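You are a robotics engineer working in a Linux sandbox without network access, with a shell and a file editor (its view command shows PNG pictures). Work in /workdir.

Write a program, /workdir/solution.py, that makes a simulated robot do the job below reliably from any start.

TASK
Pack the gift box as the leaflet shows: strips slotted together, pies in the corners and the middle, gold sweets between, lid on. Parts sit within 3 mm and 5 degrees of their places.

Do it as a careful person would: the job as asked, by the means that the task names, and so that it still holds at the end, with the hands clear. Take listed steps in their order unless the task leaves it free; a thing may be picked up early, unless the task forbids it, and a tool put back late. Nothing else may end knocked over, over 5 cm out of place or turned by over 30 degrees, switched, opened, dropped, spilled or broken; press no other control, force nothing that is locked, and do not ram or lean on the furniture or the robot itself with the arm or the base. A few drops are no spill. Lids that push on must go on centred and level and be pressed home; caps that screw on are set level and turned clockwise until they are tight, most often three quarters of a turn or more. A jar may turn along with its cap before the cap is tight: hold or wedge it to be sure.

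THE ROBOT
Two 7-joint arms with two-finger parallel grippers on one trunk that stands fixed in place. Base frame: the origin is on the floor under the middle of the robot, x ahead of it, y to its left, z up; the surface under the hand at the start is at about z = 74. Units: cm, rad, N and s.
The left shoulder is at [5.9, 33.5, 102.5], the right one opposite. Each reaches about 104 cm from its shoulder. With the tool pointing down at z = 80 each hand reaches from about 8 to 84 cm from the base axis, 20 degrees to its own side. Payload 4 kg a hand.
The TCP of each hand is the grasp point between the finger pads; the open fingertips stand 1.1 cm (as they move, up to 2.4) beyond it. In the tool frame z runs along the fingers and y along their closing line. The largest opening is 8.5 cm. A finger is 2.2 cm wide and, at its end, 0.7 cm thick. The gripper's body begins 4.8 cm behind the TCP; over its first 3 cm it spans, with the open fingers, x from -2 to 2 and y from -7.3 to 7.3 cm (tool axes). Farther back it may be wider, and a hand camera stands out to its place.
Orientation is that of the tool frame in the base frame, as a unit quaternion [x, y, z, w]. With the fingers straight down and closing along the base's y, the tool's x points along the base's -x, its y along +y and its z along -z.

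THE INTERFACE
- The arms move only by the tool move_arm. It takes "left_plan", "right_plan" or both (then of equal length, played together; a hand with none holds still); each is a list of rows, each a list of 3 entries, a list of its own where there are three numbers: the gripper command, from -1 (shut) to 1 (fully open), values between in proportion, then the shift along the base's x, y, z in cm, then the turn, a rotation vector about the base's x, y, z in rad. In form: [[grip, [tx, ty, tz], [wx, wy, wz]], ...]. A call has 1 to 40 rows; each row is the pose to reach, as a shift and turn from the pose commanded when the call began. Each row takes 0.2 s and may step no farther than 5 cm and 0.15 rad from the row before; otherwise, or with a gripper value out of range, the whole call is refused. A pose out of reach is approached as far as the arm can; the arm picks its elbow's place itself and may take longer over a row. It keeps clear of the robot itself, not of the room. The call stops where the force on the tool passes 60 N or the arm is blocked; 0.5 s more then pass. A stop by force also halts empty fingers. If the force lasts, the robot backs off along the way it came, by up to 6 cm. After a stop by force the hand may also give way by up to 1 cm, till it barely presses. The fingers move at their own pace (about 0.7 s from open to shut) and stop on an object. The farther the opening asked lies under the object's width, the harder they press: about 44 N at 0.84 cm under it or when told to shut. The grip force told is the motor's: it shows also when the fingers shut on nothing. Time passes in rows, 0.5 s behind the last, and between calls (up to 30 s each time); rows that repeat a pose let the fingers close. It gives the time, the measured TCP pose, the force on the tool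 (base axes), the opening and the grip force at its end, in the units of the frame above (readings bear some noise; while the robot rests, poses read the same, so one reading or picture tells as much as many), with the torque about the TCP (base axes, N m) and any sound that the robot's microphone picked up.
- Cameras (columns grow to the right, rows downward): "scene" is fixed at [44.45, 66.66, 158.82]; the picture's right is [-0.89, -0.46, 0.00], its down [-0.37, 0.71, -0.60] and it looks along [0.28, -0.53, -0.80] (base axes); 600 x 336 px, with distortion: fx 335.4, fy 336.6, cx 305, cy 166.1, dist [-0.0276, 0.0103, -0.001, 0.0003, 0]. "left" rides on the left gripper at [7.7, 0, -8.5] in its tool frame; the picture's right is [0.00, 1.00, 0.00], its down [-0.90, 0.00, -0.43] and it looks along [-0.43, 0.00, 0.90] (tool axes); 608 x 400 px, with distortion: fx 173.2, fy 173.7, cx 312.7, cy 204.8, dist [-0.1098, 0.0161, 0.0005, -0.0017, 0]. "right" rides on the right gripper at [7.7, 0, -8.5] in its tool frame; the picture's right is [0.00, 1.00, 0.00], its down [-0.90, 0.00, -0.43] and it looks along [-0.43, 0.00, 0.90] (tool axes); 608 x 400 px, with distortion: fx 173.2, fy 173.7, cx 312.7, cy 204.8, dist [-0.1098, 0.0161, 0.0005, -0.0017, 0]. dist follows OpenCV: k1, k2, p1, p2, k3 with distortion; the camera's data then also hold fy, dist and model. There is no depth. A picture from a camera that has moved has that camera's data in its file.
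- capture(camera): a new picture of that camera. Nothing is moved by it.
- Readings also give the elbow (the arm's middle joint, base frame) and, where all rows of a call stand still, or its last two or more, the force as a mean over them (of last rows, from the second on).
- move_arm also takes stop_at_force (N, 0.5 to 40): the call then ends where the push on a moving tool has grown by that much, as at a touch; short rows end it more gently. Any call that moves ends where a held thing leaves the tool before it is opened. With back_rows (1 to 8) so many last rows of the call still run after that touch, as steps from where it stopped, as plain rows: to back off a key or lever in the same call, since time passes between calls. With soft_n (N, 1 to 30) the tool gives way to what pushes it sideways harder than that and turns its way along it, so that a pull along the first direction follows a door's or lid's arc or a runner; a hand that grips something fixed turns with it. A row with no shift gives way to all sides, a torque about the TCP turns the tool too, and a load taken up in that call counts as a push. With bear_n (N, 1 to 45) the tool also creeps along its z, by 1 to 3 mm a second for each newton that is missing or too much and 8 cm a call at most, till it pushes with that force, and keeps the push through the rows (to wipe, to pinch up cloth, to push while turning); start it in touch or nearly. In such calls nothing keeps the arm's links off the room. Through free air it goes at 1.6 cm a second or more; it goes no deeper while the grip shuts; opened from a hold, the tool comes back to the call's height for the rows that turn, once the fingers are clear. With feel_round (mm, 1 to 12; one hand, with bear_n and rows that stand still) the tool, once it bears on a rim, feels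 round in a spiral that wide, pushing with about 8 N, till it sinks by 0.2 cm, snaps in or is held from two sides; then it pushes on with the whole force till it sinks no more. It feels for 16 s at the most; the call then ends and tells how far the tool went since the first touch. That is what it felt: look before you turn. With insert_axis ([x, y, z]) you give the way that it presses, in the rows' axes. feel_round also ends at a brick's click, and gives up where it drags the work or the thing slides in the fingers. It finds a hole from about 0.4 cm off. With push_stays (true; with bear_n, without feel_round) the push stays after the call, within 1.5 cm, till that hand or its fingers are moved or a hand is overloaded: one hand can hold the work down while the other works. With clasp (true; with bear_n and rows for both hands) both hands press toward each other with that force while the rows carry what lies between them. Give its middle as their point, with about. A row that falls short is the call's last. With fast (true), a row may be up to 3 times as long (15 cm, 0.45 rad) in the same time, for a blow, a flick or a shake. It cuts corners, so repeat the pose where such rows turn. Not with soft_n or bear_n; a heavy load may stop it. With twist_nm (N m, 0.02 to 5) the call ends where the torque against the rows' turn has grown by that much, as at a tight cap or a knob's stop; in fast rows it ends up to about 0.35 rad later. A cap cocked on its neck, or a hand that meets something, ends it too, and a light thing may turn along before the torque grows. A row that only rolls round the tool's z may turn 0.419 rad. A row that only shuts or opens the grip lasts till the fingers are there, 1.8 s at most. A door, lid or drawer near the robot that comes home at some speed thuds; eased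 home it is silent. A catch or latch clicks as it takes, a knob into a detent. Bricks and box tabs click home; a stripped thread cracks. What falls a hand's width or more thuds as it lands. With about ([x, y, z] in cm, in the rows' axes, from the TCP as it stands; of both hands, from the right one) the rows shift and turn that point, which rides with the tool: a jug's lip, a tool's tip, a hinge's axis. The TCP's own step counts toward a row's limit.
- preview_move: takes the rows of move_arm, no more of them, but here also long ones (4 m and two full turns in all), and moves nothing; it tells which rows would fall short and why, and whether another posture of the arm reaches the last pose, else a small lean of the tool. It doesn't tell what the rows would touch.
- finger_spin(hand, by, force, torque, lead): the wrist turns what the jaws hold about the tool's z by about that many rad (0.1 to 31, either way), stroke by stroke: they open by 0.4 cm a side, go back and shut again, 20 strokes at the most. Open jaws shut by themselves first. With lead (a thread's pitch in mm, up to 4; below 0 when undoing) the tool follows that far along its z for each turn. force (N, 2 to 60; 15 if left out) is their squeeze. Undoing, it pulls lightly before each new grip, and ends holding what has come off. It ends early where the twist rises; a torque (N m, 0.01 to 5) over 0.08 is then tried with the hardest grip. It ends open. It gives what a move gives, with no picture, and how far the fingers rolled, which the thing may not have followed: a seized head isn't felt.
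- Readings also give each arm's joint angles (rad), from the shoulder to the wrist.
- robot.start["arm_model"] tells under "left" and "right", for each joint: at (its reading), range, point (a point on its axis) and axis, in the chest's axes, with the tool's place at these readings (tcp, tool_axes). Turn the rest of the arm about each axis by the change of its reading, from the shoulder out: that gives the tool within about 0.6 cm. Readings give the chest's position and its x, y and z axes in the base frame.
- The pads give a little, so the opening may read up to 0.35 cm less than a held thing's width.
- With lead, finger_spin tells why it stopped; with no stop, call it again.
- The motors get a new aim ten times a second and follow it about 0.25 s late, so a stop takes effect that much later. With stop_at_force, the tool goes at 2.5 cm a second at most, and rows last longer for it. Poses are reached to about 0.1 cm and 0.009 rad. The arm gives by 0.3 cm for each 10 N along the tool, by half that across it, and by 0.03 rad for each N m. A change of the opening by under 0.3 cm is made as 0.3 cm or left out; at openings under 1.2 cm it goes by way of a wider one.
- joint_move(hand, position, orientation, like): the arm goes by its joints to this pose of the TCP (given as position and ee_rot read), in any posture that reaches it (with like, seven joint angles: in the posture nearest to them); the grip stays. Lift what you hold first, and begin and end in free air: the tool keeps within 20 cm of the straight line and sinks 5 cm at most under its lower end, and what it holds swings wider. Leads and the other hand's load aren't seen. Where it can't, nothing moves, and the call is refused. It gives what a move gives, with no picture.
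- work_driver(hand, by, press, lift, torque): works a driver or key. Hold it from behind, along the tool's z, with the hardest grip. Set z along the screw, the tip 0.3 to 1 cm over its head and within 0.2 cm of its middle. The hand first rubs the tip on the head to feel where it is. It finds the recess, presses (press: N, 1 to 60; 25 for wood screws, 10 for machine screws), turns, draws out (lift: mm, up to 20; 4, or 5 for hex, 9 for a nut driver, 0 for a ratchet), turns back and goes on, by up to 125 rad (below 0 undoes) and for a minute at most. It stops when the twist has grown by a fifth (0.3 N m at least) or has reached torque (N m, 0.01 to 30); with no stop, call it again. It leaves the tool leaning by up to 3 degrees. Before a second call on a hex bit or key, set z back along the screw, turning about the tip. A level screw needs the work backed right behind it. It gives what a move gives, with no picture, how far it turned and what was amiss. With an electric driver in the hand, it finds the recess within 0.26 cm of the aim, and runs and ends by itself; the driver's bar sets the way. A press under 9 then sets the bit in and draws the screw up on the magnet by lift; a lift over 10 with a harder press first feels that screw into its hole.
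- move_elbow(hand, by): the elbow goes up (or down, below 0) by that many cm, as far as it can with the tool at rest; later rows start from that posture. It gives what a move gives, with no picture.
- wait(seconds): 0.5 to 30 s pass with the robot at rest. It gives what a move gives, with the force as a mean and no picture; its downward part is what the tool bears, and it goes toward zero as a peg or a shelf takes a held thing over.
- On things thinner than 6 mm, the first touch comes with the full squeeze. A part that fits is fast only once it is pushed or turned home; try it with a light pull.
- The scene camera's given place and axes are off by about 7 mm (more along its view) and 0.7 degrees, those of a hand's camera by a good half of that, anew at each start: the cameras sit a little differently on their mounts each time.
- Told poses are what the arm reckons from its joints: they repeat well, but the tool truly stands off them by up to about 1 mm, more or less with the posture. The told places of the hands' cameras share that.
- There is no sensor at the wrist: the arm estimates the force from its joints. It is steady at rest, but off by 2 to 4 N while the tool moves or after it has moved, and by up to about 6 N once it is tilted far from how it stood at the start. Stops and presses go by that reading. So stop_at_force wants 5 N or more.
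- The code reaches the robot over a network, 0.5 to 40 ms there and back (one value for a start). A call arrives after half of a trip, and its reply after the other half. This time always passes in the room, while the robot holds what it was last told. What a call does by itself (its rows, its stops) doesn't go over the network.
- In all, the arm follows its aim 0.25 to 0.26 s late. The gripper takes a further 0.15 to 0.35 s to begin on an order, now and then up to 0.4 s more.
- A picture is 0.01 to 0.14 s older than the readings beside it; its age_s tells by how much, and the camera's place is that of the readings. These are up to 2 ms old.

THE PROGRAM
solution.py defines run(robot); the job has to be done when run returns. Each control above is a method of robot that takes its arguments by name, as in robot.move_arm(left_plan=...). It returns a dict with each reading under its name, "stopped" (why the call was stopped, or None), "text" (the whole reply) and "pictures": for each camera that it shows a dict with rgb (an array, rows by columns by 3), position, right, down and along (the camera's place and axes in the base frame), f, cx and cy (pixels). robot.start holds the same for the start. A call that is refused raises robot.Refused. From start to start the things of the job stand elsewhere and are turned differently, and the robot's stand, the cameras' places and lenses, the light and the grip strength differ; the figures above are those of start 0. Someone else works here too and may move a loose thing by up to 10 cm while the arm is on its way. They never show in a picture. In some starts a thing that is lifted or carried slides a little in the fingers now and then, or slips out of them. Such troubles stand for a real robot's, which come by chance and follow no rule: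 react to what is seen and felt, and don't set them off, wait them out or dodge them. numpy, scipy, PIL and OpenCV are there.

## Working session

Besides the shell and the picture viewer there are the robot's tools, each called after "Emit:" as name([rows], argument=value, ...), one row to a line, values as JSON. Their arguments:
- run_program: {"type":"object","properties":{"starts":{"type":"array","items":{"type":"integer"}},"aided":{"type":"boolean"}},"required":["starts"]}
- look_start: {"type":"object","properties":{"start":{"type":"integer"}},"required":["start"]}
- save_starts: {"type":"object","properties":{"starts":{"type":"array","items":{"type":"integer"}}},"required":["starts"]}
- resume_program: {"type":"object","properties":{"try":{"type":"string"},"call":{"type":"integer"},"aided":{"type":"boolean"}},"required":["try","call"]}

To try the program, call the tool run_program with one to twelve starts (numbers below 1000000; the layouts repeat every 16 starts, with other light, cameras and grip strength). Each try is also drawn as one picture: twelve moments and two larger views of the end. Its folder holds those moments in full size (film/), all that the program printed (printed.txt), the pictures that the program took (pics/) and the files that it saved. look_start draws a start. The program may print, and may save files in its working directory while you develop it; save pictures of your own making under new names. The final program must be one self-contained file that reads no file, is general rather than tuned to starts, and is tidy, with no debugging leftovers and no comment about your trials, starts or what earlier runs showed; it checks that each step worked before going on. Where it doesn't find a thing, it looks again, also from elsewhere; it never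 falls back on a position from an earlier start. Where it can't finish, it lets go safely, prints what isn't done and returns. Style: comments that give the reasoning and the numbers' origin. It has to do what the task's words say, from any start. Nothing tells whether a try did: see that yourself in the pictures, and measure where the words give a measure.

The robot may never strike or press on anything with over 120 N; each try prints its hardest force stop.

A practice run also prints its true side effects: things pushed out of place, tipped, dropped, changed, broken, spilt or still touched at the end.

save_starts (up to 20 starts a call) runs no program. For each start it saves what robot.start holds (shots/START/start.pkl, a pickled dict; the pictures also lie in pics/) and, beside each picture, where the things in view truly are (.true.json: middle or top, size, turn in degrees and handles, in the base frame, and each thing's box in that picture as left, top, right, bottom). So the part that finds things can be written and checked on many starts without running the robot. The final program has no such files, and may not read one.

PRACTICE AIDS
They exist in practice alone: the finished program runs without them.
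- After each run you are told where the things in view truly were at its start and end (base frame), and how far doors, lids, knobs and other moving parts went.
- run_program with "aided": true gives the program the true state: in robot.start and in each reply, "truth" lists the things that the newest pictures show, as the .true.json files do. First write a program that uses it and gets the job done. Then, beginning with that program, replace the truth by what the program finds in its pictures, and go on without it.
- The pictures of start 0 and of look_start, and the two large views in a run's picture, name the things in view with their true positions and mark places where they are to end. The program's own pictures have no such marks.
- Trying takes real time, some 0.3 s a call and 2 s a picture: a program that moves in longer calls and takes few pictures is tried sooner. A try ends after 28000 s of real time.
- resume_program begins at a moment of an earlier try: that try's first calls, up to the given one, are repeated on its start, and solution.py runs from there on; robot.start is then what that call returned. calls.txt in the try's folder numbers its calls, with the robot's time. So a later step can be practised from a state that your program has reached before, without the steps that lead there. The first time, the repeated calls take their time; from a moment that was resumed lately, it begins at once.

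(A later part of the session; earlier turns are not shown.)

```bash
cd /workdir && ls runs | tail -5 && ls runs/012_start3 && cat runs/012_start3/log.txt | cut -c1-260 && wc -l src/*.py dev/*
```

```text
011_start5
011_start6
011_start8
011_start9
012_start3
calls.txt
film
film.png
pics
printed.txt
solution.py
   29 src/p0_head.py
  126 src/p1_geom.py
  151 src/p2_fit.py
  167 src/p3_find.py
  148 src/p4_hand.py
  268 src/p5_job.py
  311 src/p6_parts.py
   32 dev/base.py
   41 dev/cal1.py
   52 dev/dbg.py
   29 dev/e1.py
   43 dev/e2.py
   58 dev/e3.py
   45 dev/e4.py
   38 dev/e5.py
   20 dev/e6.py
   50 dev/e7.py
   47 dev/lib.py
   37 dev/meas1.py
   26 dev/meas2.py
   28 dev/meas3.py
    2 dev/mk.sh
   16 dev/mont.py
   18 dev/ortho.py
   35 dev/vis.py
 1817 totalcat: runs/012_start3/log.txt: No such file or directory
```

```bash
cd /workdir && cat src/p0_head.py src/p1_geom.py src/p2_fit.py
```

```text
"""Pack the gift box: two pairs of slotted strips, five pies, four sweets, the lid.

The left hand does strips and lid, the right hand pies and sweets; whichever hand is
idle lends its camera as a second eye. Things are found by shape and colour and then
measured by fitting their known outlines to the pictures. Units: cm, rad, N.
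"""
import itertools

import cv2
import numpy as np
from scipy.spatial.transform import Rotation

DEG = np.pi / 180
X, Y, Z = np.eye(3)

# ---- The parts, measured from pictures and by touch --------------------------------
BOX_HALF, BOX_WALL = 9.0, 0.7       # 18 cm square outside
BOX_RIM, BOX_FLOOR = 4.2, 0.5       # heights over the table
GROOVE = 2.817                      # grooves from the middle; cells lie twice as far apart
STRIP = np.array([17.1, 0.3, 2.2])  # length, thickness, height
RACK_SEAT = 0.6                     # the strips stand this high in their rack
SLATE_HALF, SLATE_TOP = 11.5, 0.8   # the board under pies and sweets
LID_TOP, LID_PLATE = 1.05, 0.5      # top face over the table; plate alone, without its plug
RIBBON_HALF = 0.9
KNOB_RADIUS, KNOB_HEIGHT = 1.5, 2.05

# Fingertips over the treat's foot, opening that holds it, opening that frees it. The pie's cup
# is 3.6 cm wide and takes about 4 N at 3.3 cm, well under the 7 N that dent it.
TREAT_GRIP = {"pie": (1.25, 3.32, 3.8), "sweet": (1.0, 2.95, 3.62)}


# ---- Geometry: a pose is a 4 x 4 matrix --------------------------------------------
def pose(position, rotation=np.eye(3)):
    T = np.eye(4)
    T[:3, :3], T[:3, 3] = rotation, position
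    return T


def turn(vector):
    return Rotation.from_rotvec(vector).as_matrix()


def flat(x, y, z, yaw=0.0):
    return pose([x, y, z], turn(Z * yaw))


def nudge(T, step):
    """T shifted and turned by a 6-vector that is given in its own axes."""
    return T @ pose(step[:3], turn(step[3:]))


def apply(T, points):
    return np.asarray(points, float) @ T[:3, :3].T + T[:3, 3]


def inverse(T):
    return pose(-T[:3, :3].T @ T[:3, 3], T[:3, :3].T)


def heading(vector):
    return np.arctan2(vector[1], vector[0])


def wrap(angle, period=2 * np.pi):
    return (angle + period / 2) % period - period / 2


def unit(v):
    return v / np.maximum(np.linalg.norm(v, axis=-1, keepdims=True), 1e-9)


def along(angle):
    return np.array([np.cos(angle), np.sin(angle), 0.0])


def tip_length(opening):
    """How far the fingertips stand beyond the TCP: they swing on links 5.7 cm long.
    Gives 1.08 open, 2.26 at 4 cm and 2.41 shut, as touching the table does."""
    return np.sqrt(5.715 ** 2 - (opening / 2 - 0.54) ** 2) - 3.27


def block(low, high, T=np.eye(4)):
    """A cuboid as (pose of its middle, half sizes)."""
    low, high = np.array(low, float), np.array(high, float)
    return T @ pose((low + high) / 2), np.abs(high - low) / 2


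def hand_blocks(tool, opening, own):
    """Cuboids that cover a gripper, to tell what it hides from a camera."""
    y, tip = opening / 2, tip_length(opening)
    blocks = [block([-3.8, -4.4, -15], [3.8, 4.4, -6.4], tool)]
    for side in (1, -1):
        swing = np.arctan2(-side * (y - 0.54), tip + 3.27)
        link = tool @ pose([0, side * 1.27, -7.8], turn(X * swing))
        blocks += [block([-1.25, side * (y - 0.02), tip - 3.9], [1.25, side * (y + 0.9), tip], tool),
                   block([-1.5, side * (y + 0.1), tip - 5.3], [1.5, side * (y + 1.6), tip - 1], tool),
                   block([-1.4, side * (y + 0.5), -9], [1.4, side * (y + 3.4), tip - 4], tool),
                   block([-1.2, side * 2.0, -9.5], [1.2, side * 7.5, tip - 6.5], tool),
                   block([-2.0, -0.7, 0], [2.0, 0.7, 6.4], link)]
    if not own:  # wrist and camera
        blocks += [block([-6, -6, -38], [6, 6, -13], tool), block([3, -3, -14], [11, 3, -7.5], tool)]
    return blocks


def hidden(eye, points, blocks):
    """Which points lie behind one of the cuboids, seen from eye."""
    out = np.zeros(len(points), bool)
    for T, half in blocks:
        start = (eye - T[:3, 3]) @ T[:3, :3]
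        way = (points - eye) @ T[:3, :3]
        way[np.abs(way) < 1e-9] = 1e-9
        a, b = (-half - start) / way, (half - start) / way
        enter, leave = np.minimum(a, b).max(1), np.maximum(a, b).min(1)
        out |= (enter < leave) & (enter < 1) & (leave > 0)
    return out


class Picture:
    """One picture with its camera. mount is the camera's error of place and axes; it is
    shared with the hand, so that calibration improves older pictures too."""

    def __init__(self, data, mount, blocks):
        self.rgb = np.asarray(data["rgb"], np.float32)
        u, _, vt = np.linalg.svd(np.array([data["right"], data["down"], data["along"]], float).T)
        self.told = pose(data["position"], u @ vt)
        self.focal = np.array([data["f"], data.get("fy", data["f"])], float)
        self.centre = np.array([data["cx"], data["cy"]], float)
        self.dist = np.array(data.get("dist", np.zeros(5)), float)
        self.mount, self.blocks = mount, blocks

    @property
    def eye(self):
        return self.told[:3, 3] + self.told[:3, :3] @ self.mount[:3]

    def project(self, points, mount=None):
        T = nudge(self.told, self.mount if mount is None else mount)
        q = (points - T[:3, 3]) @ T[:3, :3]
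        x, y = (q[..., :2] / np.maximum(q[..., 2:], 0.05)).T
        k1, k2, p1, p2, k3 = self.dist
        r2 = x * x + y * y
        gain = 1 + r2 * (k1 + r2 * (k2 + r2 * k3))
        bent = [x * gain + 2 * p1 * x * y + p2 * (r2 + 2 * x * x),
                y * gain + p1 * (r2 + 2 * y * y) + 2 * p2 * x * y]
        return np.stack(bent).T * self.focal + self.centre

    def sees(self, points, others=()):
        uv = self.project(points)
        ahead = unit(points - self.eye) @ self.told[:3, 2] > 0.3
        seen = ahead & (uv > 4).all(1) & (uv < np.array(self.rgb.shape[1::-1]) - 5).all(1)
        seen[seen] = ~hidden(self.eye, points[seen], self.blocks + list(others))
        return seen

    def sample(self, uv):
        uv = np.clip(uv, -9, 9999).astype(np.float32)
        return cv2.remap(self.rgb, uv[..., 0], uv[..., 1], cv2.INTER_CUBIC, borderMode=cv2.BORDER_REPLICATE)


# ---- Measuring: fit a known outline to the edges in the pictures -------------------
# Mixes of red, green and blue in which each material is brighter than all around it.
# A last 1 evens out the shading first, which is strong on foil.
BRIGHT, RED, GREY = [0.2, 0.6, 0.2, 0], [0.4, -1, 0.25, 0], [-0.8, 0, 0.6, 0]
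CRUST, GOLD = [0.3, 0.5, -0.8, 0], [0.3, 0.5, -0.8, 1]
UPRIGHT, SLIDING = (1, 1, 0, 0, 0, 1), (1, 1, 0, 0, 0, 0)  # freedoms of things on a known level


def edge(start, end, outward, colour, step=0.4):
    """Rows of (point, tangent, outward direction, colour mix) along a straight edge."""
    start, end = np.array(start, float), np.array(end, float)
    n = max(3, int(np.linalg.norm(end - start) / step))
    points = start + (np.arange(n)[:, None] + 0.5) / n * (end - start)
    return np.hstack([points, np.tile(np.r_[unit(end - start), outward, colour], (n, 1))])


def four_times(edges):
    """The edges of one side of a square thing, repeated on all four."""
    return [np.hstack([e[:, :9] @ np.kron(np.eye(3), turn(Z * k * np.pi / 2).T), e[:, 9:]])
            for k in range(4) for e in edges]


def box_outline(eye):
    """Outer and inner edges of the rim, origin in its middle; the grooves are left out."""
    inner = BOX_HALF - BOX_WALL
    spans = [(-8, -GROOVE - 0.7), (-GROOVE + 0.7, GROOVE - 0.7), (GROOVE + 0.7, 8)]
    return four_times([edge([BOX_HALF, -8.5, 0], [BOX_HALF, 8.5, 0], X, BRIGHT),
                       np.vstack([edge([inner, a, 0], [inner, b, 0], -X, BRIGHT) for a, b in spans])])


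def lid_outline(eye):
    """Edges of the top face and of the ribbon, origin in the middle of that face."""
    edges = []
    for s in (1, -1):
        edges += [edge([BOX_HALF, s * 1.6, 0], [BOX_HALF, s * 8.6, 0], X, BRIGHT),
                  edge([2.4, s * RIBBON_HALF, 0], [8.6, s * RIBBON_HALF, 0], s * Y, RED)]
    return four_times(edges)


def slate_outline(eye):
    return four_times([edge([SLATE_HALF, -9.5, 0], [SLATE_HALF, 9.5, 0], X, GREY)])


def strip_outline(eye):
    """Silhouette of a strip, origin in its middle: edges with just one face towards the eye."""
    half, edges = STRIP / 2, []
    for i, j, k in ((0, 1, 2), (1, 2, 0), (2, 0, 1)):
        for a, b in itertools.product((1, -1), repeat=2):
            if (a * eye[j] > half[j]) != (b * eye[k] > half[k]):
                out, run = a * np.eye(3)[j] + b * np.eye(3)[k], np.eye(3)[i] * half[i] * (0.95, 0.4, 0.6)[i]
                edges.append(edge(out * half - run, out * half + run, out, RED, (0.4, 0.02, 0.2)[i]))
    return edges


def round_outline(profile, colour):
    """Silhouette of a turned body with that profile of (radius, height), origin under it."""
    angles = np.linspace(0, 2 * np.pi, 120, endpoint=False)
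    skin = np.array([[r * np.cos(a), r * np.sin(a), h] for r, h in profile for a in angles])

    def outline(eye):
        ray = unit(skin.mean(0) - eye)
        u = unit(np.cross(ray, X if abs(ray[0]) < 0.9 else Y))
        out = np.array([np.cos(a) * u + np.sin(a) * np.cross(ray, u) for a in angles[::2]])
        seen = (skin - eye) / ((skin - eye) @ ray)[:, None]
        points = skin[(seen @ out.T).argmax(0)]
        return np.split(np.hstack([points, np.cross(out, ray), out, np.tile(colour, (len(out), 1))]), 4)
    return outline


# The pie is known by its crust alone, a disc of 3.8 cm under a low dome; the sweet is a dome.
TREAT_OUTLINE = {
    "pie": round_outline([(1.9, 1.85), (1.9, 1.92), (1.2, 2.4), (0.01, 2.7)], CRUST),
    "sweet": round_outline([(1.4, 0)] + [(1.66 * np.cos(a), 1 + 1.6 * np.sin(a)) for a in np.linspace(0, 1.5, 9)], GOLD)}


def find_edges(picture, rows, T, reach):
    """For each outline point, the best colour step within reach (cm) across the edge.
    Returns its pixel, the edge's normal in the picture, and whether there is a step at all."""
    points = apply(T, rows[:, :3])
    uv = picture.project(points)
    tangent = unit(picture.project(apply(T, rows[:, :3] + 0.01 * rows[:, 3:6])) - uv)
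    normal = tangent[:, ::-1] * [1, -1]
    outward = picture.project(apply(T, rows[:, :3] + 0.01 * rows[:, 6:9])) - uv
    normal *= np.sign((normal * outward).sum(1) + 1e-12)[:, None]
    span = np.maximum(reach * picture.focal[0] / np.linalg.norm(points - picture.eye, axis=1), 1.5)
    offsets = np.arange(-np.ceil(span.max()) - 2, np.ceil(span.max()) + 2.1, 0.5)
    across = uv[:, None] + offsets[:, None] * normal[:, None]
    colours = sum(picture.sample(across + s * tangent[:, None]) for s in (-0.7, 0, 0.7)) / 3
    level = colours.max(2) + 80
    profile = (colours * rows[:, None, 9:12]).sum(2) * (level.mean(1, keepdims=True) / level) ** rows[:, 12:]
    step, offsets = profile[:, :-4] - profile[:, 4:], offsets[2:-2]
    before, here, after, offsets = step[:, :-2], step[:, 1:-1], step[:, 2:], offsets[1:-1]
    peak = (here >= before) & (here > after) & (np.abs(offsets) <= span[:, None])
    best = np.arange(len(rows)), (peak * here * (1 - 0.5 * (offsets / span[:, None]) ** 2)).argmax(1)
    bend = np.minimum(before[best] - 2 * here[best] + after[best], -1e-6)
    offset = offsets[best[1]] + np.clip(0.25 * (before[best] - after[best]) / bend, -0.5, 0.5)
    # Less than 4 grey levels or 5 % of the brightness is grain, not an edge.
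    real = peak[best] & (here[best] > np.maximum(4, 0.05 * colours.max(2).max(1)))
    return uv + offset[:, None] * normal, normal, real


class Fit:
    """Pose T of an outline that best matches the pictures, found from a nearby guess.

    freedom: how far the guess may be off in its own axes (cm, and tenths of a radian);
    reach: how far the edges may lie from it; mount: a camera mount to calibrate alongside.
    share tells how much of the visible outline was found, shares the same edge by edge."""

    def __init__(self, outline, guess, pictures, freedom=UPRIGHT, reach=0.8, blocks=(), mount=None):
        # The told mounts are off by some 4 mm and 0.4 degrees.
        # The seventh unknown is how many pixels the blur moves all edges outwards.
        sigma = np.r_[np.multiply(freedom, [1, 1, 1, 0.1, 0.1, 0.1]), 0.2, [0.4] * 3, [0.007] * 3]
        free = np.flatnonzero(sigma[:7 if mount is None else 13])
        x = np.r_[np.zeros(7), np.zeros(6) if mount is None else mount]
        self.T, self.share, self.count, self.shares = guess, 0.0, 0, np.zeros(1)

        def misses(x):
            T = nudge(guess, x[:6])
            return x[6] + np.concatenate([
                ((p.project(apply(T, local), x[7:] if p.mount is mount else None) - uv) * normal).sum(1)
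                for p, local, uv, normal, _, _ in seen])

        for scale in (1, 0.6, 0.35, 0.2, 0.2):
            seen = []
            for p in pictures:
                edges = outline(apply(inverse(self.T), p.eye))
                rows, ids = np.vstack(edges), np.repeat(np.arange(len(edges)), [len(e) for e in edges])
                ok = p.sees(apply(self.T, rows[:, :3]), blocks)
                if ok.sum() > 3:
                    seen.append((p, rows[ok, :3], *find_edges(p, rows[ok], self.T, reach * scale), ids[ok]))
            if not seen:
                return
            real, ids = (np.concatenate([s[k] for s in seen]) for k in (4, 5))
            for _ in range(4):  # Gauss-Newton; points that miss by pixels count for little
                r = misses(x)
                J = np.array([(misses(x + 1e-5 * np.eye(13)[k]) - r) / 1e-5 for k in free]).T
                width = max(0.5, 1.5 * np.median(np.abs(r[real]))) if real.any() else 1
                w = real / (1 + (r / width) ** 2)
                self.stiffness = J.T @ (w[:, None] * J) + np.diag(sigma[free] ** -2)
                x[free] -= np.linalg.solve(self.stiffness, J.T @ (w * r) + x[free] / sigma[free] ** 2)
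            self.T, self.step = nudge(guess, x[:6]), x[:7].copy()
            if mount is not None:
                mount[:] = x[7:]
        self.residual = misses(x)
        good = real & (np.abs(self.residual) < 0.9)
        self.count, self.share = int(good.sum()), good.mean()
        total = np.bincount(ids, minlength=len(edges))
        self.shares = np.where(total > 5, np.bincount(ids, good, len(edges)) / np.maximum(total, 1), np.nan)
        self.seen, self.good = seen, good
```

```bash
cd /workdir && cat src/p3_find.py src/p4_hand.py
```

```text
# ---- Finding: search top-down maps of the pictures ---------------------------------
class Map:
    """A picture redrawn as seen from straight above, true for things at height z."""

    def __init__(self, picture, centre, half, z, cell=0.25, yaw=0.0):
        self.frame, self.cell, self.half = flat(centre[0], centre[1], z, yaw), cell, half
        axis = np.arange(-half, half + 1e-6, cell)
        local = np.stack(np.meshgrid(axis, axis, [0.0], indexing="ij"), -1).reshape(-1, 3)
        points, shape = apply(self.frame, local), (len(axis), len(axis))
        self.points = points.reshape(*shape, 3)
        self.valid = picture.sees(points).reshape(shape)
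        self.rgb = np.maximum(picture.sample(picture.project(points).reshape(*shape, 2)), 0)
        # Logarithms, so that exposure drops out of contrasts and of colours.
        r, g, b = np.log(self.rgb + 6).transpose(2, 0, 1)
        self.bright, self.red, self.yellow = g, r - 2 * g + b, g - b

    def over_usual(self, channel):
        """A channel less its median, which takes out the camera's colour cast."""
        return (channel - np.median(channel[self.valid])) * self.valid if self.valid.any() else channel * 0

    def search(self, feature, pattern, size, yaws, count, apart):
        """Poses at which pattern(u, v), a set of weights, correlates best with the feature."""
        axis = np.arange(-int(size / self.cell), int(size / self.cell) + 1) * self.cell
        x, y = np.meshgrid(axis, axis, indexing="ij")
        best, best_yaw = np.full(feature.shape, -np.inf), np.zeros(feature.shape)
        for yaw in yaws:
            k = pattern(np.abs(x * np.cos(yaw) + y * np.sin(yaw)), np.abs(y * np.cos(yaw) - x * np.sin(yaw)))
            score = cv2.filter2D(feature.astype(np.float32), -1, (k / k[k > 0].sum()).astype(np.float32),
                                 borderType=cv2.BORDER_CONSTANT)
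            best_yaw[score > best] = yaw
            best = np.maximum(best, score)
        found = []
        for _ in range(count):
            at = np.unravel_index(best.argmax(), best.shape)
            if best[at] < 0.15:
                break
            found.append(flat(*self.points[at], best_yaw[at]))
            best[np.linalg.norm(self.points - self.points[at], axis=2) < apart] = -np.inf
        return found


def balanced(inside, outside):
    return inside / inside.sum() - outside / outside.sum()


def find_box(picture, centre, half, table):
    """Fits of the box, best first. Its rim is a thin bright line round a square."""
    m = Map(picture, centre, half, table + BOX_RIM, 0.3)
    ridge = cv2.morphologyEx(m.bright, cv2.MORPH_TOPHAT, np.ones((7, 7), np.uint8))
    guesses = m.search(np.clip(ridge / 0.2, 0, 1) * m.valid,
                       lambda u, v: balanced(abs(np.maximum(u, v) - 8.65) < 0.45, abs(np.maximum(u, v) - 10.2) < 0.6),
                       15.5, np.arange(0, 90, 3) * DEG, 5, 3)
    fits = [Fit(box_outline, g, [picture], [1, 1, 1, 0, 0, 1], 0.8) for g in guesses]
    return sorted(fits, key=lambda f: -f.count)


def find_lid(picture, centre, half, z):
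    """Fits of the lid, best first. Its ribbon is a red cross between plain quarters."""
    m = Map(picture, centre, half, z, 0.3)
    guesses = m.search(np.clip(m.over_usual(m.red) / 0.4, 0, 1),
                       lambda u, v: balanced((np.minimum(u, v) < 0.9) & (np.maximum(u, v) < 9),
                                             (np.minimum(u, v) > 1.5) & (np.maximum(u, v) < 9)),
                       13, np.arange(0, 90, 4) * DEG, 4, 6)
    fits = [Fit(lid_outline, g, [picture], [1, 1, 1, 0, 0, 1], 1.0) for g in guesses]
    return sorted(fits, key=lambda f: -f.count)


def find_slate(picture, centre, half, z):
    """Fits of the slate board, best first: a square without the table's yellow."""
    m = Map(picture, centre, half, z, 0.4)
    guesses = m.search(np.clip(-m.over_usual(m.yellow) / 0.2, 0, 1) * (m.over_usual(m.bright) < 0),
                       lambda u, v: balanced(abs(np.maximum(u, v) - 10.3) < 1, abs(np.maximum(u, v) - 12.8) < 1),
                       20, np.arange(0, 90, 3) * DEG, 2, 6)
    fits = [Fit(slate_outline, g, [picture], [1, 1, 0.3, 0, 0, 1], 1.0) for g in guesses]
    return sorted(fits, key=lambda f: -f.count)


def find_strips(picture, centre, half, z):
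    """Fits of the upright strips whose middles are at height z: long thin red bars."""
    m = Map(picture, centre, half, z + 0.6, 0.25)
    guesses = m.search(np.clip(m.over_usual(m.red) / 0.25, 0, 1),
                       lambda u, v: balanced((u < 8.5) & (v < 0.4),
                                             (u < 8.5) & (abs(v - 1.8) < 0.4) | (abs(u - 10.3) < 1.2) & (v < 0.7)),
                       12, np.arange(0, 180, 2.5) * DEG, 14, 2.5)
    fits = [Fit(strip_outline, nudge(g, -0.6 * np.eye(6)[2]), [picture], reach=0.8) for g in guesses]
    found = []
    for fit in sorted(fits, key=lambda f: -f.count):
        offsets = [np.abs(apply(inverse(f.T), fit.T[:3, 3])) for f in found]
        if fit.count > 40 and fit.share > 0.6 and all(u > 15 or v > 1.5 for u, v, _ in offsets):
            found.append(fit)
    return found


def notch_depth(picture, T):
    """How much darker a strip's top edge is where slots would be: about 0 with the slots down."""
    depths = []
    for side in (1, -1):
        u = np.arange(1.2, 4.4, 0.1)
        points = apply(T, np.c_[side * u, 0 * u, 0 * u + STRIP[2] / 2])
        if picture.sees(points).all():
            red = picture.sample(picture.project(points)[None])[0, :, 0]
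            depths.append(1 - red[8:-8].min() / min(red[:8].mean(), red[-8:].mean()))
    return np.mean(depths) if depths else 0.0


def find_treats(picture, centre, half, z, table_yellow):
    """(kind, fit) of the pies and sweets that stand at height z: yellow discs. In logarithms,
    crust is some 0.4 yellower than the table and foil more than 0.8."""
    m = Map(picture, centre, half, z + 1.6, 0.2)
    guesses = m.search(np.clip((m.yellow - table_yellow - 0.1) / 0.15, 0, 1) * m.valid,
                       lambda u, v: balanced(np.hypot(u, v) < 1.6, abs(np.hypot(u, v) - 2.9) < 0.4),
                       3.4, [0], 14, 3)
    found = []
    for guess in guesses:
        inside = (np.linalg.norm(m.points - guess[:3, 3], axis=2) < 1.4) & m.valid
        if inside.sum() > 60:
            excess = np.percentile(m.yellow[inside], 60) - table_yellow
            kind = "sweet" if excess > 0.72 else "pie"
            fit = Fit(TREAT_OUTLINE[kind], flat(*guess[:2, 3], z), [picture], SLIDING, 0.7)
            fit.excess = excess
            if excess > 0.15 and fit.count > 24 and fit.share > 0.6:
                found.append((kind, fit))
    return found


class Ground:
    """The room round the job on a 0.5 cm grid: top is the table, tall is leaflet or wall."""

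    def __init__(self, pictures, table, pale_things):
        maps = [Map(p, (65, 0), 65, table, 0.5) for p in pictures]
        self.points = maps[0].points[..., :2]
        known = np.any([self.covered(T, BOX_HALF + 2) for T in pale_things], 0)
        bare, white, self.yellow = [], [], []
        for m in maps:
            # The table is what most of the room in front of the robot shows.
            front = m.valid & ~known & (np.abs(self.points - [55, 10]) < [22, 35]).all(2)
            bright, red, yellow = (cv2.blur(c, (3, 3)) - np.median(c[front]) for c in (m.bright, m.red, m.yellow))
            self.yellow.append(np.median(m.yellow[front]))
            pale = self.tidy(m.valid & ~known & (yellow < -0.07) & (bright > 0), cv2.MORPH_OPEN, 2)
            white.append(self.tidy(pale | ~m.valid, cv2.MORPH_CLOSE, 29))  # closed over the leaflet's print
            plain = m.valid & (np.abs(red) < 0.1) & (np.abs(yellow) < 0.11) & (bright > -0.6)
            bare.append(self.tidy(plain, cv2.MORPH_OPEN, 9) & ~white[-1])
        # Glare and parallax move with the camera, so one view of bare table is proof enough.
        bare = np.any(bare, 0)
        self.tall = self.largest(self.tidy((np.sum(white, 0) > 1) & ~bare & ~known
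                                           & (self.points[..., 0] > 45), cv2.MORPH_OPEN, 5))
        hull = cv2.convexHull(cv2.findNonZero(self.largest(bare | known).astype(np.uint8)))
        self.top = (cv2.fillConvexPoly(np.zeros(bare.shape, np.uint8), hull, 1) > 0) & ~self.tall

    @staticmethod
    def tidy(mask, how, size):
        return cv2.morphologyEx(mask.astype(np.uint8), how, np.ones((size, size), np.uint8)) > 0

    @staticmethod
    def largest(mask):
        labels = cv2.connectedComponents(mask.astype(np.uint8))[1]
        return mask & (labels == np.bincount(labels[mask], minlength=1).argmax())

    def covered(self, T, half):
        """The cells under a rectangle with that pose and those half sizes."""
        return (np.abs((self.points - T[:2, 3]) @ T[:2, :2]) < half).all(2)

    def headroom(self, point):
        """Distance from a point to the foot of the nearest tall thing."""
        return np.linalg.norm(self.points[self.tall] - point[:2], axis=1).min(initial=99)


# ---- Moving ------------------------------------------------------------------------
DOWN = np.diag([-1.0, 1.0, -1.0])  # fingers down, closing along y, camera towards the robot
WRIST = 30.95                      # from the TCP back to the wrist's centre
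REACH = (36.0, 71.0)               # shoulder to wrist with a well bent elbow; straight it is 73.5


class Trouble(Exception):
    """A step went wrong in a way that looking again and retrying may mend."""


def tool_pose(point, yaw, pitch=0.0, roll=0.0):
    """A positive pitch points the fingers away from the camera's side."""
    return pose(point, turn(Z * yaw) @ turn(-Y * pitch) @ turn(X * roll) @ DOWN)


def raised(T, height):
    return pose(T[:3, 3] + Z * height, T[:3, :3])


def at_height(T, z):
    return raised(T, z - T[2, 3])


def gap(A, B):
    """Level distance between two poses."""
    return np.linalg.norm(A[:2, 3] - B[:2, 3])


class Hand:
    def __init__(self, job, name, side):
        self.job, self.name, self.side = job, name, side
        self.shoulder = np.array([5.9, 33.5 * side, 102.5])
        self.mount = np.zeros(6)
        self.asked = 8.5
        self.holding = False
        # The last joint ends just where the camera points at the shoulder. Its sign at the
        # start tells which way round the free full turn lies.
        self.way = side * np.sign(self.read("joint angles")[6])

    def read(self, what):
        return self.job.reading[f"{self.name}_{what}"]

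    @property
    def tool(self):
        return pose(self.read("position"), Rotation.from_quat(self.read("ee_rot")).as_matrix())

    @property
    def opening(self):
        return self.read("grip_width")

    def azimuth(self, point):
        return heading(point[:2] - self.shoulder[:2])

    def stretch(self, T):
        return np.linalg.norm(T[:3, 3] - WRIST * T[:3, 2] - self.shoulder)

    def split(self, T):
        """Yaw, counted within the wrist's free turn; that count from the turn's start; the lean."""
        axis = np.cross(-Z, T[:3, 2])
        lean = unit(axis) * np.arctan2(np.linalg.norm(axis), -T[2, 2])
        yaw = heading(-(turn(-lean) @ T[:3, 0]))
        azimuth = self.azimuth(T[:3, 3] - WRIST * T[:3, 2])
        twist = (self.way * (yaw - azimuth) + 40 * DEG) % (2 * np.pi) - 40 * DEG
        return azimuth + self.way * twist, twist, turn(-Z * yaw) @ lean

    def twisted(self, point, twist, pitch=0.0):
        """The pose at point whose camera is turned by twist away from the shoulder."""
        return tool_pose(point, self.azimuth(point) + self.way * twist, pitch)

    def awkwardness(self, T, twist=70 * DEG):
        """A cost: over 1 where the pose nears the end of the reach or the turn, or a tall thing."""
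        own, stretch = self.split(T)[1], self.stretch(T)
        cost = 0.1 * abs(own - twist) + 5 * max(0, 10 * DEG - own, own - 290 * DEG)
        cost += 0.5 * max(0, stretch - REACH[1], REACH[0] - stretch)
        for part, radius in (([8, 0, -10], 4.5), ([0, 4, -7], 4.5), ([0, -4, -7], 4.5)):
            cost += 0.5 * max(0, radius - self.job.ground.headroom(apply(T, part)))
        return cost

    def drawn_in(self, T, limit=REACH[1] + 1):
        """The pose itself, or moved towards the shoulder until it is in reach."""
        wrist = T[:3, 3] - WRIST * T[:3, 2] - self.shoulder
        excess = np.linalg.norm(wrist[:2]) - np.sqrt(max(limit ** 2 - wrist[2] ** 2, 0))
        return pose(T[:3, 3] - max(excess, 0) * along(heading(wrist)), T[:3, :3])

    def send(self, steps, **options):
        """Play (shift, turn) steps; returns why the call stopped, or None."""
        grip = float(np.clip(2 * self.asked / 8.5 - 1, -1, 1))
        rows = [[grip, [float(v) for v in shift], [float(v) for v in spin]] for shift, spin in steps]
        self.job.reading = self.job.robot.move_arm(**{self.name + "_plan": rows}, **options)
        return self.job.reading["stopped"]

    def grip(self, opening):
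        self.asked = opening
        self.send([(np.zeros(3), np.zeros(3))])

    def move(self, goal, pace=4.0):
        """Straight to a pose through free air, pace in cm a row, easing in and out."""
        part = 0
        while part < 1:
            start = self.tool
            (yaw0, _, lean0), (yaw1, _, lean1) = self.split(start), self.split(goal)
            shift, angle = goal[:3, 3] - start[:3, 3], abs(yaw1 - yaw0) + np.linalg.norm(lean1 - lean0)
            rows = max(np.linalg.norm(shift) / pace, angle / 0.135, 1e-3)
            part = min(1, 20 / rows)  # 20 rows stay under half a turn, where rotation vectors wrap
            speeds = np.r_[0.6, np.ones(int(np.ceil(rows * part)) - 1), 0.4] if rows > 0.3 else np.ones(1)
            steps = []
            for s in np.cumsum(speeds) / speeds.sum() * part:
                R = turn(Z * (yaw0 + s * (yaw1 - yaw0))) @ turn(lean0 + s * (lean1 - lean0)) @ DOWN
                steps.append((s * shift, Rotation.from_matrix(R @ start[:3, :3].T).as_rotvec()))
            stopped = self.send(steps)
            if stopped:
                raise Trouble(f"the {self.name} arm was stopped: {stopped}")
            miss = self.miss(pose(start[:3, 3] + steps[-1][0], turn(steps[-1][1]) @ start[:3, :3]))
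            if miss[0] > 1.5 or miss[1] > 0.08:
                raise Trouble(f"the {self.name} arm fell short")

    def miss(self, goal):
        tool = self.tool
        return (np.linalg.norm(goal[:3, 3] - tool[:3, 3]),
                Rotation.from_matrix(goal[:3, :3] @ tool[:3, :3].T).magnitude())

    def settle(self, goal, pace=4.0):
        """Move, then correct the millimetre that friction in the joints leaves."""
        for _ in range(4):
            shift, angle = self.miss(goal)
            if shift < 0.045 and angle < 0.005:
                break
            self.move(goal, pace)

    def travel(self, goal, height, pace=4.0):
        """Up to that height, across, and down to the goal."""
        if self.tool[2, 3] < height - 0.5:
            self.move(self.drawn_in(at_height(self.tool, height), 73), min(pace, 2.5))
        if goal[2, 3] < height - 0.5:
            self.move(self.drawn_in(at_height(goal, height)), pace)
        self.move(goal, pace)

    def feel(self, shift, force=6.0, step=0.25):
        """A slow straight move that ends at a touch; tells whether there was one."""
        n = int(np.clip(np.ceil(np.linalg.norm(shift) / step), 1, 40))
        return bool(self.send([(shift * (k + 1) / n, np.zeros(3)) for k in range(n)], stop_at_force=force))

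    def lower(self, z, force=6.0, step=0.25):
        """Feel straight down to that height; returns how far above it the hand was stopped."""
        touched = self.feel(Z * (z - self.tool[2, 3]), force, step)
        return max(self.tool[2, 3] - z, 0) if touched else 0.0
```

```bash
cd /workdir && cat src/p5_job.py
```

```text
# ---- The job -----------------------------------------------------------------------
CARRY = 9.5  # TCP over the table at which anything held passes 1.5 cm over the box


def squared(T, yaw, period=np.pi / 2):
    """The same place, named by the one of its equal turns that is nearest to yaw."""
    own = heading(T[:3, 0])
    return T @ flat(0, 0, 0, yaw + wrap(own - yaw, period) - own)


def trusted(fits, count=110):
    """The best fit if most of its outline was there; chance fits reach about half."""
    good = [f for f in fits if f.count >= count and f.share > 0.72]
    return good[0] if good else None


class Cell:
    """One of the nine compartments, at (i, j) from the middle one."""

    def __init__(self, i, j):
        self.middle = np.array([i, j, 0]) * 2 * GROOVE + Z * (BOX_FLOOR - BOX_RIM)
        self.kind = "sweet" if (i + j) % 2 else "pie"
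        self.corner = bool(i and j)
        # The fingers close across the line to the box's middle, which keeps them off the walls;
        # in the middle cell along a diagonal, where there is most room.
        self.yaw = np.arctan2(j, i) if i or j else np.pi / 4
        self.filled = False


class Job:
    def __init__(self, robot):
        self.robot, self.reading = robot, robot.start
        self.left, self.right = self.hands = Hand(self, "left", 1), Hand(self, "right", -1)
        self.table = 74.0  # as told; the touch on the box's floor refines it
        self.box = self.lid = self.slate = self.ground = None
        self.strips, self.treats = [], []  # poses of those still to be packed
        self.seated = []                   # strips in the box, in its frame
        self.cells = [Cell(i, j) for i, j in ((1, 1), (1, -1), (-1, 1), (-1, -1), (0, 0),
                                              (1, 0), (0, 1), (0, -1), (-1, 0))]

    # -- Looking

    def look(self, hand=None):
        """A picture from that hand's camera, or from the scene camera."""
        name = hand.name if hand else "scene"
        data = self.robot.capture(camera=name)["pictures"][name]
        blocks = [b for h in self.hands for b in hand_blocks(h.tool, h.opening * (h.opening > 1), h is hand)]
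        picture = Picture(data, hand.mount if hand else np.zeros(6), blocks)
        picture.camera = name
        return picture

    def other(self, hand):
        return self.right if hand is self.left else self.left

    def park(self, hand):
        """Out of the other hand's way, near its own shoulder's line."""
        goal = hand.twisted(np.array([40, 30 * hand.side, self.table + 24]), 25 * DEG)
        if gap(hand.tool, goal) > 3:
            hand.travel(goal, self.table + 14)

    def look_out(self, hand, x=48, y=20, pitch=22 * DEG):
        """A picture of the whole table from high up."""
        hand.asked = hand.asked if hand.holding else 8.5
        hand.travel(hand.twisted(np.array([x, y * hand.side, self.table + 29]), 5 * DEG, pitch), self.table + 14)
        return self.look(hand)

    def look_at(self, hand, point, height=14, twist=30 * DEG):
        """A picture from over the point; where that is out of reach, the hand leans towards it."""
        hand.asked = hand.asked if hand.holding else 8.5
        for pitch in np.arange(0, 50, 5) * DEG:
            goal = hand.twisted(np.array([*point[:2], self.table + height]), twist, pitch)
            goal = pose(goal[:3, 3] + 4 * -goal[:3, 0] * [1, 1, 0] - np.tan(pitch) * (height - 2) * along(hand.azimuth(point)),
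                        goal[:3, :3])
            if hand.stretch(goal) < REACH[1]:
                break
        hand.travel(hand.drawn_in(goal), self.table + CARRY + 2)
        return self.look(hand)

    def seek(self, what, hand, near, find, picture=None):
        """What find(picture, half) makes of the first view that shows the thing: the picture at
        hand, then from over where it was, then the whole table through each camera."""
        views = [(lambda: picture, 25)] if picture else []
        views += [(lambda: self.look_at(hand, near), 25), (lambda: self.look_at(hand, near, 24, 80 * DEG), 35),
                  (lambda: self.look_out(hand), 55), (self.look, 55)]
        for view, half in views:
            found = find(view(), half)
            if found:
                return found
        raise Trouble(f"{what} is not to be seen")

    def box_blocks(self):
        """Walls and seated strips, to tell what they hide."""
        walls = [block([BOX_HALF - BOX_WALL, -BOX_HALF, -BOX_RIM], [BOX_HALF, BOX_HALF, 0],
                       self.box @ flat(0, 0, 0, k * np.pi / 2)) for k in range(4)]
        return walls + [(self.box @ T, STRIP / 2) for T in self.seated]

    def see_box(self, hand, picture, blocks=()):
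        """Measure the box anew; tells whether it stood where it was thought to."""
        fit = Fit(box_outline, self.box, [picture], reach=0.7, blocks=blocks)
        if trusted([fit], 70):
            self.box = fit.T
            return True
        near = self.box[:3, 3]
        fit = self.seek("the box", hand, near, lambda p, half: trusted(find_box(p, near, half, self.table)), picture)
        self.box = at_height(squared(fit.T, heading(self.box[:3, 0])), self.table + BOX_RIM)
        return False

    def loose_strips(self, picture, near, half):
        found = find_strips(picture, near, half, self.table + RACK_SEAT + STRIP[2] / 2)
        return [f for f in found if gap(f.T, self.lid) > 11 and gap(f.T, self.box) > 9
                and self.ground.headroom(f.T[:3, 3]) > 2]

    def loose_treats(self, picture, near, half):
        """(kind, pose) of pies and sweets outside the box, each at the height of what it stands on."""
        found = []
        for kind, fit in find_treats(picture, near, half, self.table + SLATE_TOP, self.yellow[picture.camera]):
            if np.abs(apply(inverse(self.slate), fit.T[:3, 3])[:2]).max() > SLATE_HALF + 0.5:
                fit = Fit(TREAT_OUTLINE[kind], at_height(fit.T, self.table), [picture], SLIDING, 1.0)
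            outside = np.abs(apply(inverse(self.box), fit.T[:3, 3])[:2]).max() > BOX_HALF
            if outside and self.ground.headroom(fit.T[:3, 3]) > 1:
                found.append((kind, fit.T))
        return found

    def survey(self):
        """Find everything roughly, and map the table."""
        middle = np.array([68.0, 5.0, 0])
        for shift, pitch in ((0, 22), (8, 12), (-5, 35)):
            pictures = [self.look_out(h, 48 + shift, 22, pitch * DEG) for h in self.hands] + [self.look()]

            def best(find, z):
                return trusted(sorted((f for p in pictures[:2] for f in find(p, middle, 50, z)), key=lambda f: -f.count)
                               + find(pictures[2], middle, 50, z))

            fits = (best(find_box, self.table), best(find_lid, self.table + LID_TOP),
                    best(find_slate, self.table + SLATE_TOP))
            if all(fits):
                break
        else:
            raise Trouble("box, lid and slate are not all to be seen")
        self.box, self.lid, self.slate = (at_height(squared(f.T, 0), self.table + z)
                                          for f, z in zip(fits, (BOX_RIM, LID_TOP, SLATE_TOP)))
        self.ground = Ground(pictures, self.table, [self.box, self.lid])
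        self.yellow = dict(zip(("left", "right", "scene"), self.ground.yellow))
        self.treats = self.loose_treats(pictures[1], self.slate[:3, 3], 25)
        self.strips = [f.T for f in self.seek("the strips", self.left, self.lid[:3, 3] - 22 * X,
                                              lambda p, half: self.loose_strips(p, self.lid[:3, 3] - 18 * X, half + 5),
                                              pictures[0])]
        self.rack = self.strips[0] @ pose(apply(inverse(self.strips[0]), np.mean([T[:3, 3] for T in self.strips], 0)))

    # -- Bringing the box within reach

    def taken(self, box=True, lid=True):
        """The cells of the map where nothing can be put."""
        things = [(self.slate, SLATE_HALF), (self.rack, (9, 7.5))] + [(T, 2.5) for _, T in self.treats]
        things += [(self.box, BOX_HALF)] * box + [(self.lid, BOX_HALF)] * lid
        return np.any([~self.ground.top] + [self.ground.covered(T, half) for T, half in things], 0)

    def box_strain(self, point):
        """By how many cm a box there would miss the zone where both hands can work upright in it.
        The right one goes to cells 8 cm from its middle; a camera stands out 11 cm further."""
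        left, right = (np.linalg.norm(point[:2] - h.shoulder[:2]) for h in self.hands)
        return (max(0, right - 62.5) + max(0, left - 66) + max(0, 40 - min(left, right))
                + max(0, 18 - self.ground.headroom(point)))

    def box_shift(self):
        """The shortest free straight pull that brings the box best into that zone."""
        inner = self.ground.points[self.taken(box=False) & ~self.ground.covered(self.box, BOX_HALF + 0.7)]
        local = (inner - self.box[:2, 3]) @ self.box[:2, :2]
        local = local[np.abs(local).max(1) < 42]
        options = [(self.box_strain(self.box[:3, 3]), np.zeros(3))]
        for angle in np.arange(0, 360, 5) * DEG:
            for length in np.arange(1, 30):
                shift = length * along(angle)
                room = np.abs(local - shift[:2] @ self.box[:2, :2]).max(1).min(initial=99) - BOX_HALF
                if room < 0.6:
                    break
                point = self.box[:3, 3] + shift
                # The zone is tried 1 cm further out too, so that the box ends well inside it.
                strain = self.box_strain(point) + 0.3 * self.box_strain(point + X)
                options.append((strain + 0.02 * length + 0.2 * max(0, 2 - room), shift))
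        return min(options, key=lambda o: o[0])[1]

    def wall_grips(self, hand):
        """Tool poses that pinch a wall between its grooves, 1.1 cm deep."""
        for k, offset, flip, pitch in itertools.product(range(4), (0, 5.6, -5.6), (1, -1), (0, 15, -15, 30, -30)):
            side = self.box @ flat(0, 0, 0, k * np.pi / 2)
            T = side @ tool_pose([BOX_HALF - BOX_WALL / 2, offset, 1.3], flip * np.pi / 2, pitch * DEG)
            yield hand.awkwardness(raised(T, 4)) + 0.05 * abs(offset) + 0.02 * abs(pitch), T

    def fetch_box(self):
        """Pull the box over the table, by a wall, until both hands can work in it."""
        for _ in range(4):
            shift = self.box_shift() if self.box_strain(self.box[:3, 3]) > 0.5 else np.zeros(3)
            if np.linalg.norm(shift) < 1.5:
                return
            _, grip, hand = min(((cost + hand.awkwardness(pose(shift) @ T) + 0.01 * hand.stretch(T), T, hand)
                                 for hand in self.hands if not hand.holding for cost, T in self.wall_grips(hand)),
                                key=lambda o: o[0])
            self.park(self.other(hand))
            on_box = inverse(self.box) @ grip
            hand.asked = 3.4
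            hand.travel(hand.drawn_in(raised(grip, 5)), self.table + CARRY)
            if not self.see_box(hand, self.look(hand)):
                continue
            hand.move(raised(self.box @ on_box, 2))
            if hand.lower((self.box @ on_box)[2, 3], step=0.4) > 0.3:
                hand.move(raised(hand.tool, 4))
                continue
            hand.grip(0)
            if abs(hand.opening - BOX_WALL) < 0.3:
                hand.feel(shift, force=15, step=0.8)
                self.box = at_height(flat(*(hand.tool @ inverse(on_box))[:3, 3], heading(self.box[:3, 0])), self.box[2, 3])
            hand.grip(2.5)
            hand.move(hand.drawn_in(raised(hand.tool, 6)))
            self.see_box(hand, self.look(hand))

    # -- Calibration

    def touch_floor(self):
        """The height of the table, from touching the box's floor with shut fingers."""
        hand = self.right
        self.park(self.left)
        for _ in range(3):
            hand.asked = 0
            hand.travel(hand.twisted(self.box[:3, 3] + 7 * Z, 25 * DEG), self.table + CARRY)
            if self.see_box(hand, self.look(hand)):
                floor = self.table + BOX_FLOOR + tip_length(0)
                hand.lower(floor + 1.2, step=0.5)
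                touched = hand.lower(floor - 1.5, force=5, step=0.15)
                error = hand.tool[2, 3] - floor
                hand.move(raised(hand.tool, 7))
                if touched and abs(error) < 1.5:
                    self.table += error
                    self.box, self.lid, self.slate = (raised(T, error) for T in (self.box, self.lid, self.slate))
                    return
        raise Trouble("the floor of the box could not be touched")

    def calibrate(self, hand):
        """Find the camera's true place on the hand: only with that do views of the box from
        different sides, heights and leans agree on where it stands."""
        self.park(self.other(hand))
        hand.asked = 8.5
        views = ((20, 15, 0, 3), (65, 11, 15, 0), (110, 17, -15, 3), (155, 12, 0, 0), (200, 14, 15, -2))
        pictures = []
        for twist, height, pitch, ahead in views + views[-2::-1] + views[1:]:
            goal = hand.twisted(np.array([*self.box[:2, 3], self.table + height]), twist * DEG, pitch * DEG)
            goal = hand.drawn_in(goal @ pose(-ahead * X))
            if hand.awkwardness(goal, twist * DEG) > 1.5:
                continue
            hand.travel(goal, self.table + CARRY)
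            picture = self.look(hand)
            fit = Fit(box_outline, self.box, [picture], (1, 1, 1, 0, 0, 1), 1.5)
            if not trusted([fit]):
                self.see_box(hand, picture)
                pictures = []  # the box was moved
                continue
            pictures.append(picture)
            if len(pictures) >= len(views):
                for reach in (1.5, 0.5):
                    fit = Fit(box_outline, self.box if reach > 1 else fit.T, pictures, reach=reach, mount=hand.mount)
                if fit.share > 0.85:
                    self.box = fit.T
                    return
                hand.mount[:] = 0
                pictures.pop(0)
        raise Trouble(f"the views of the {hand.name} camera do not agree")
```

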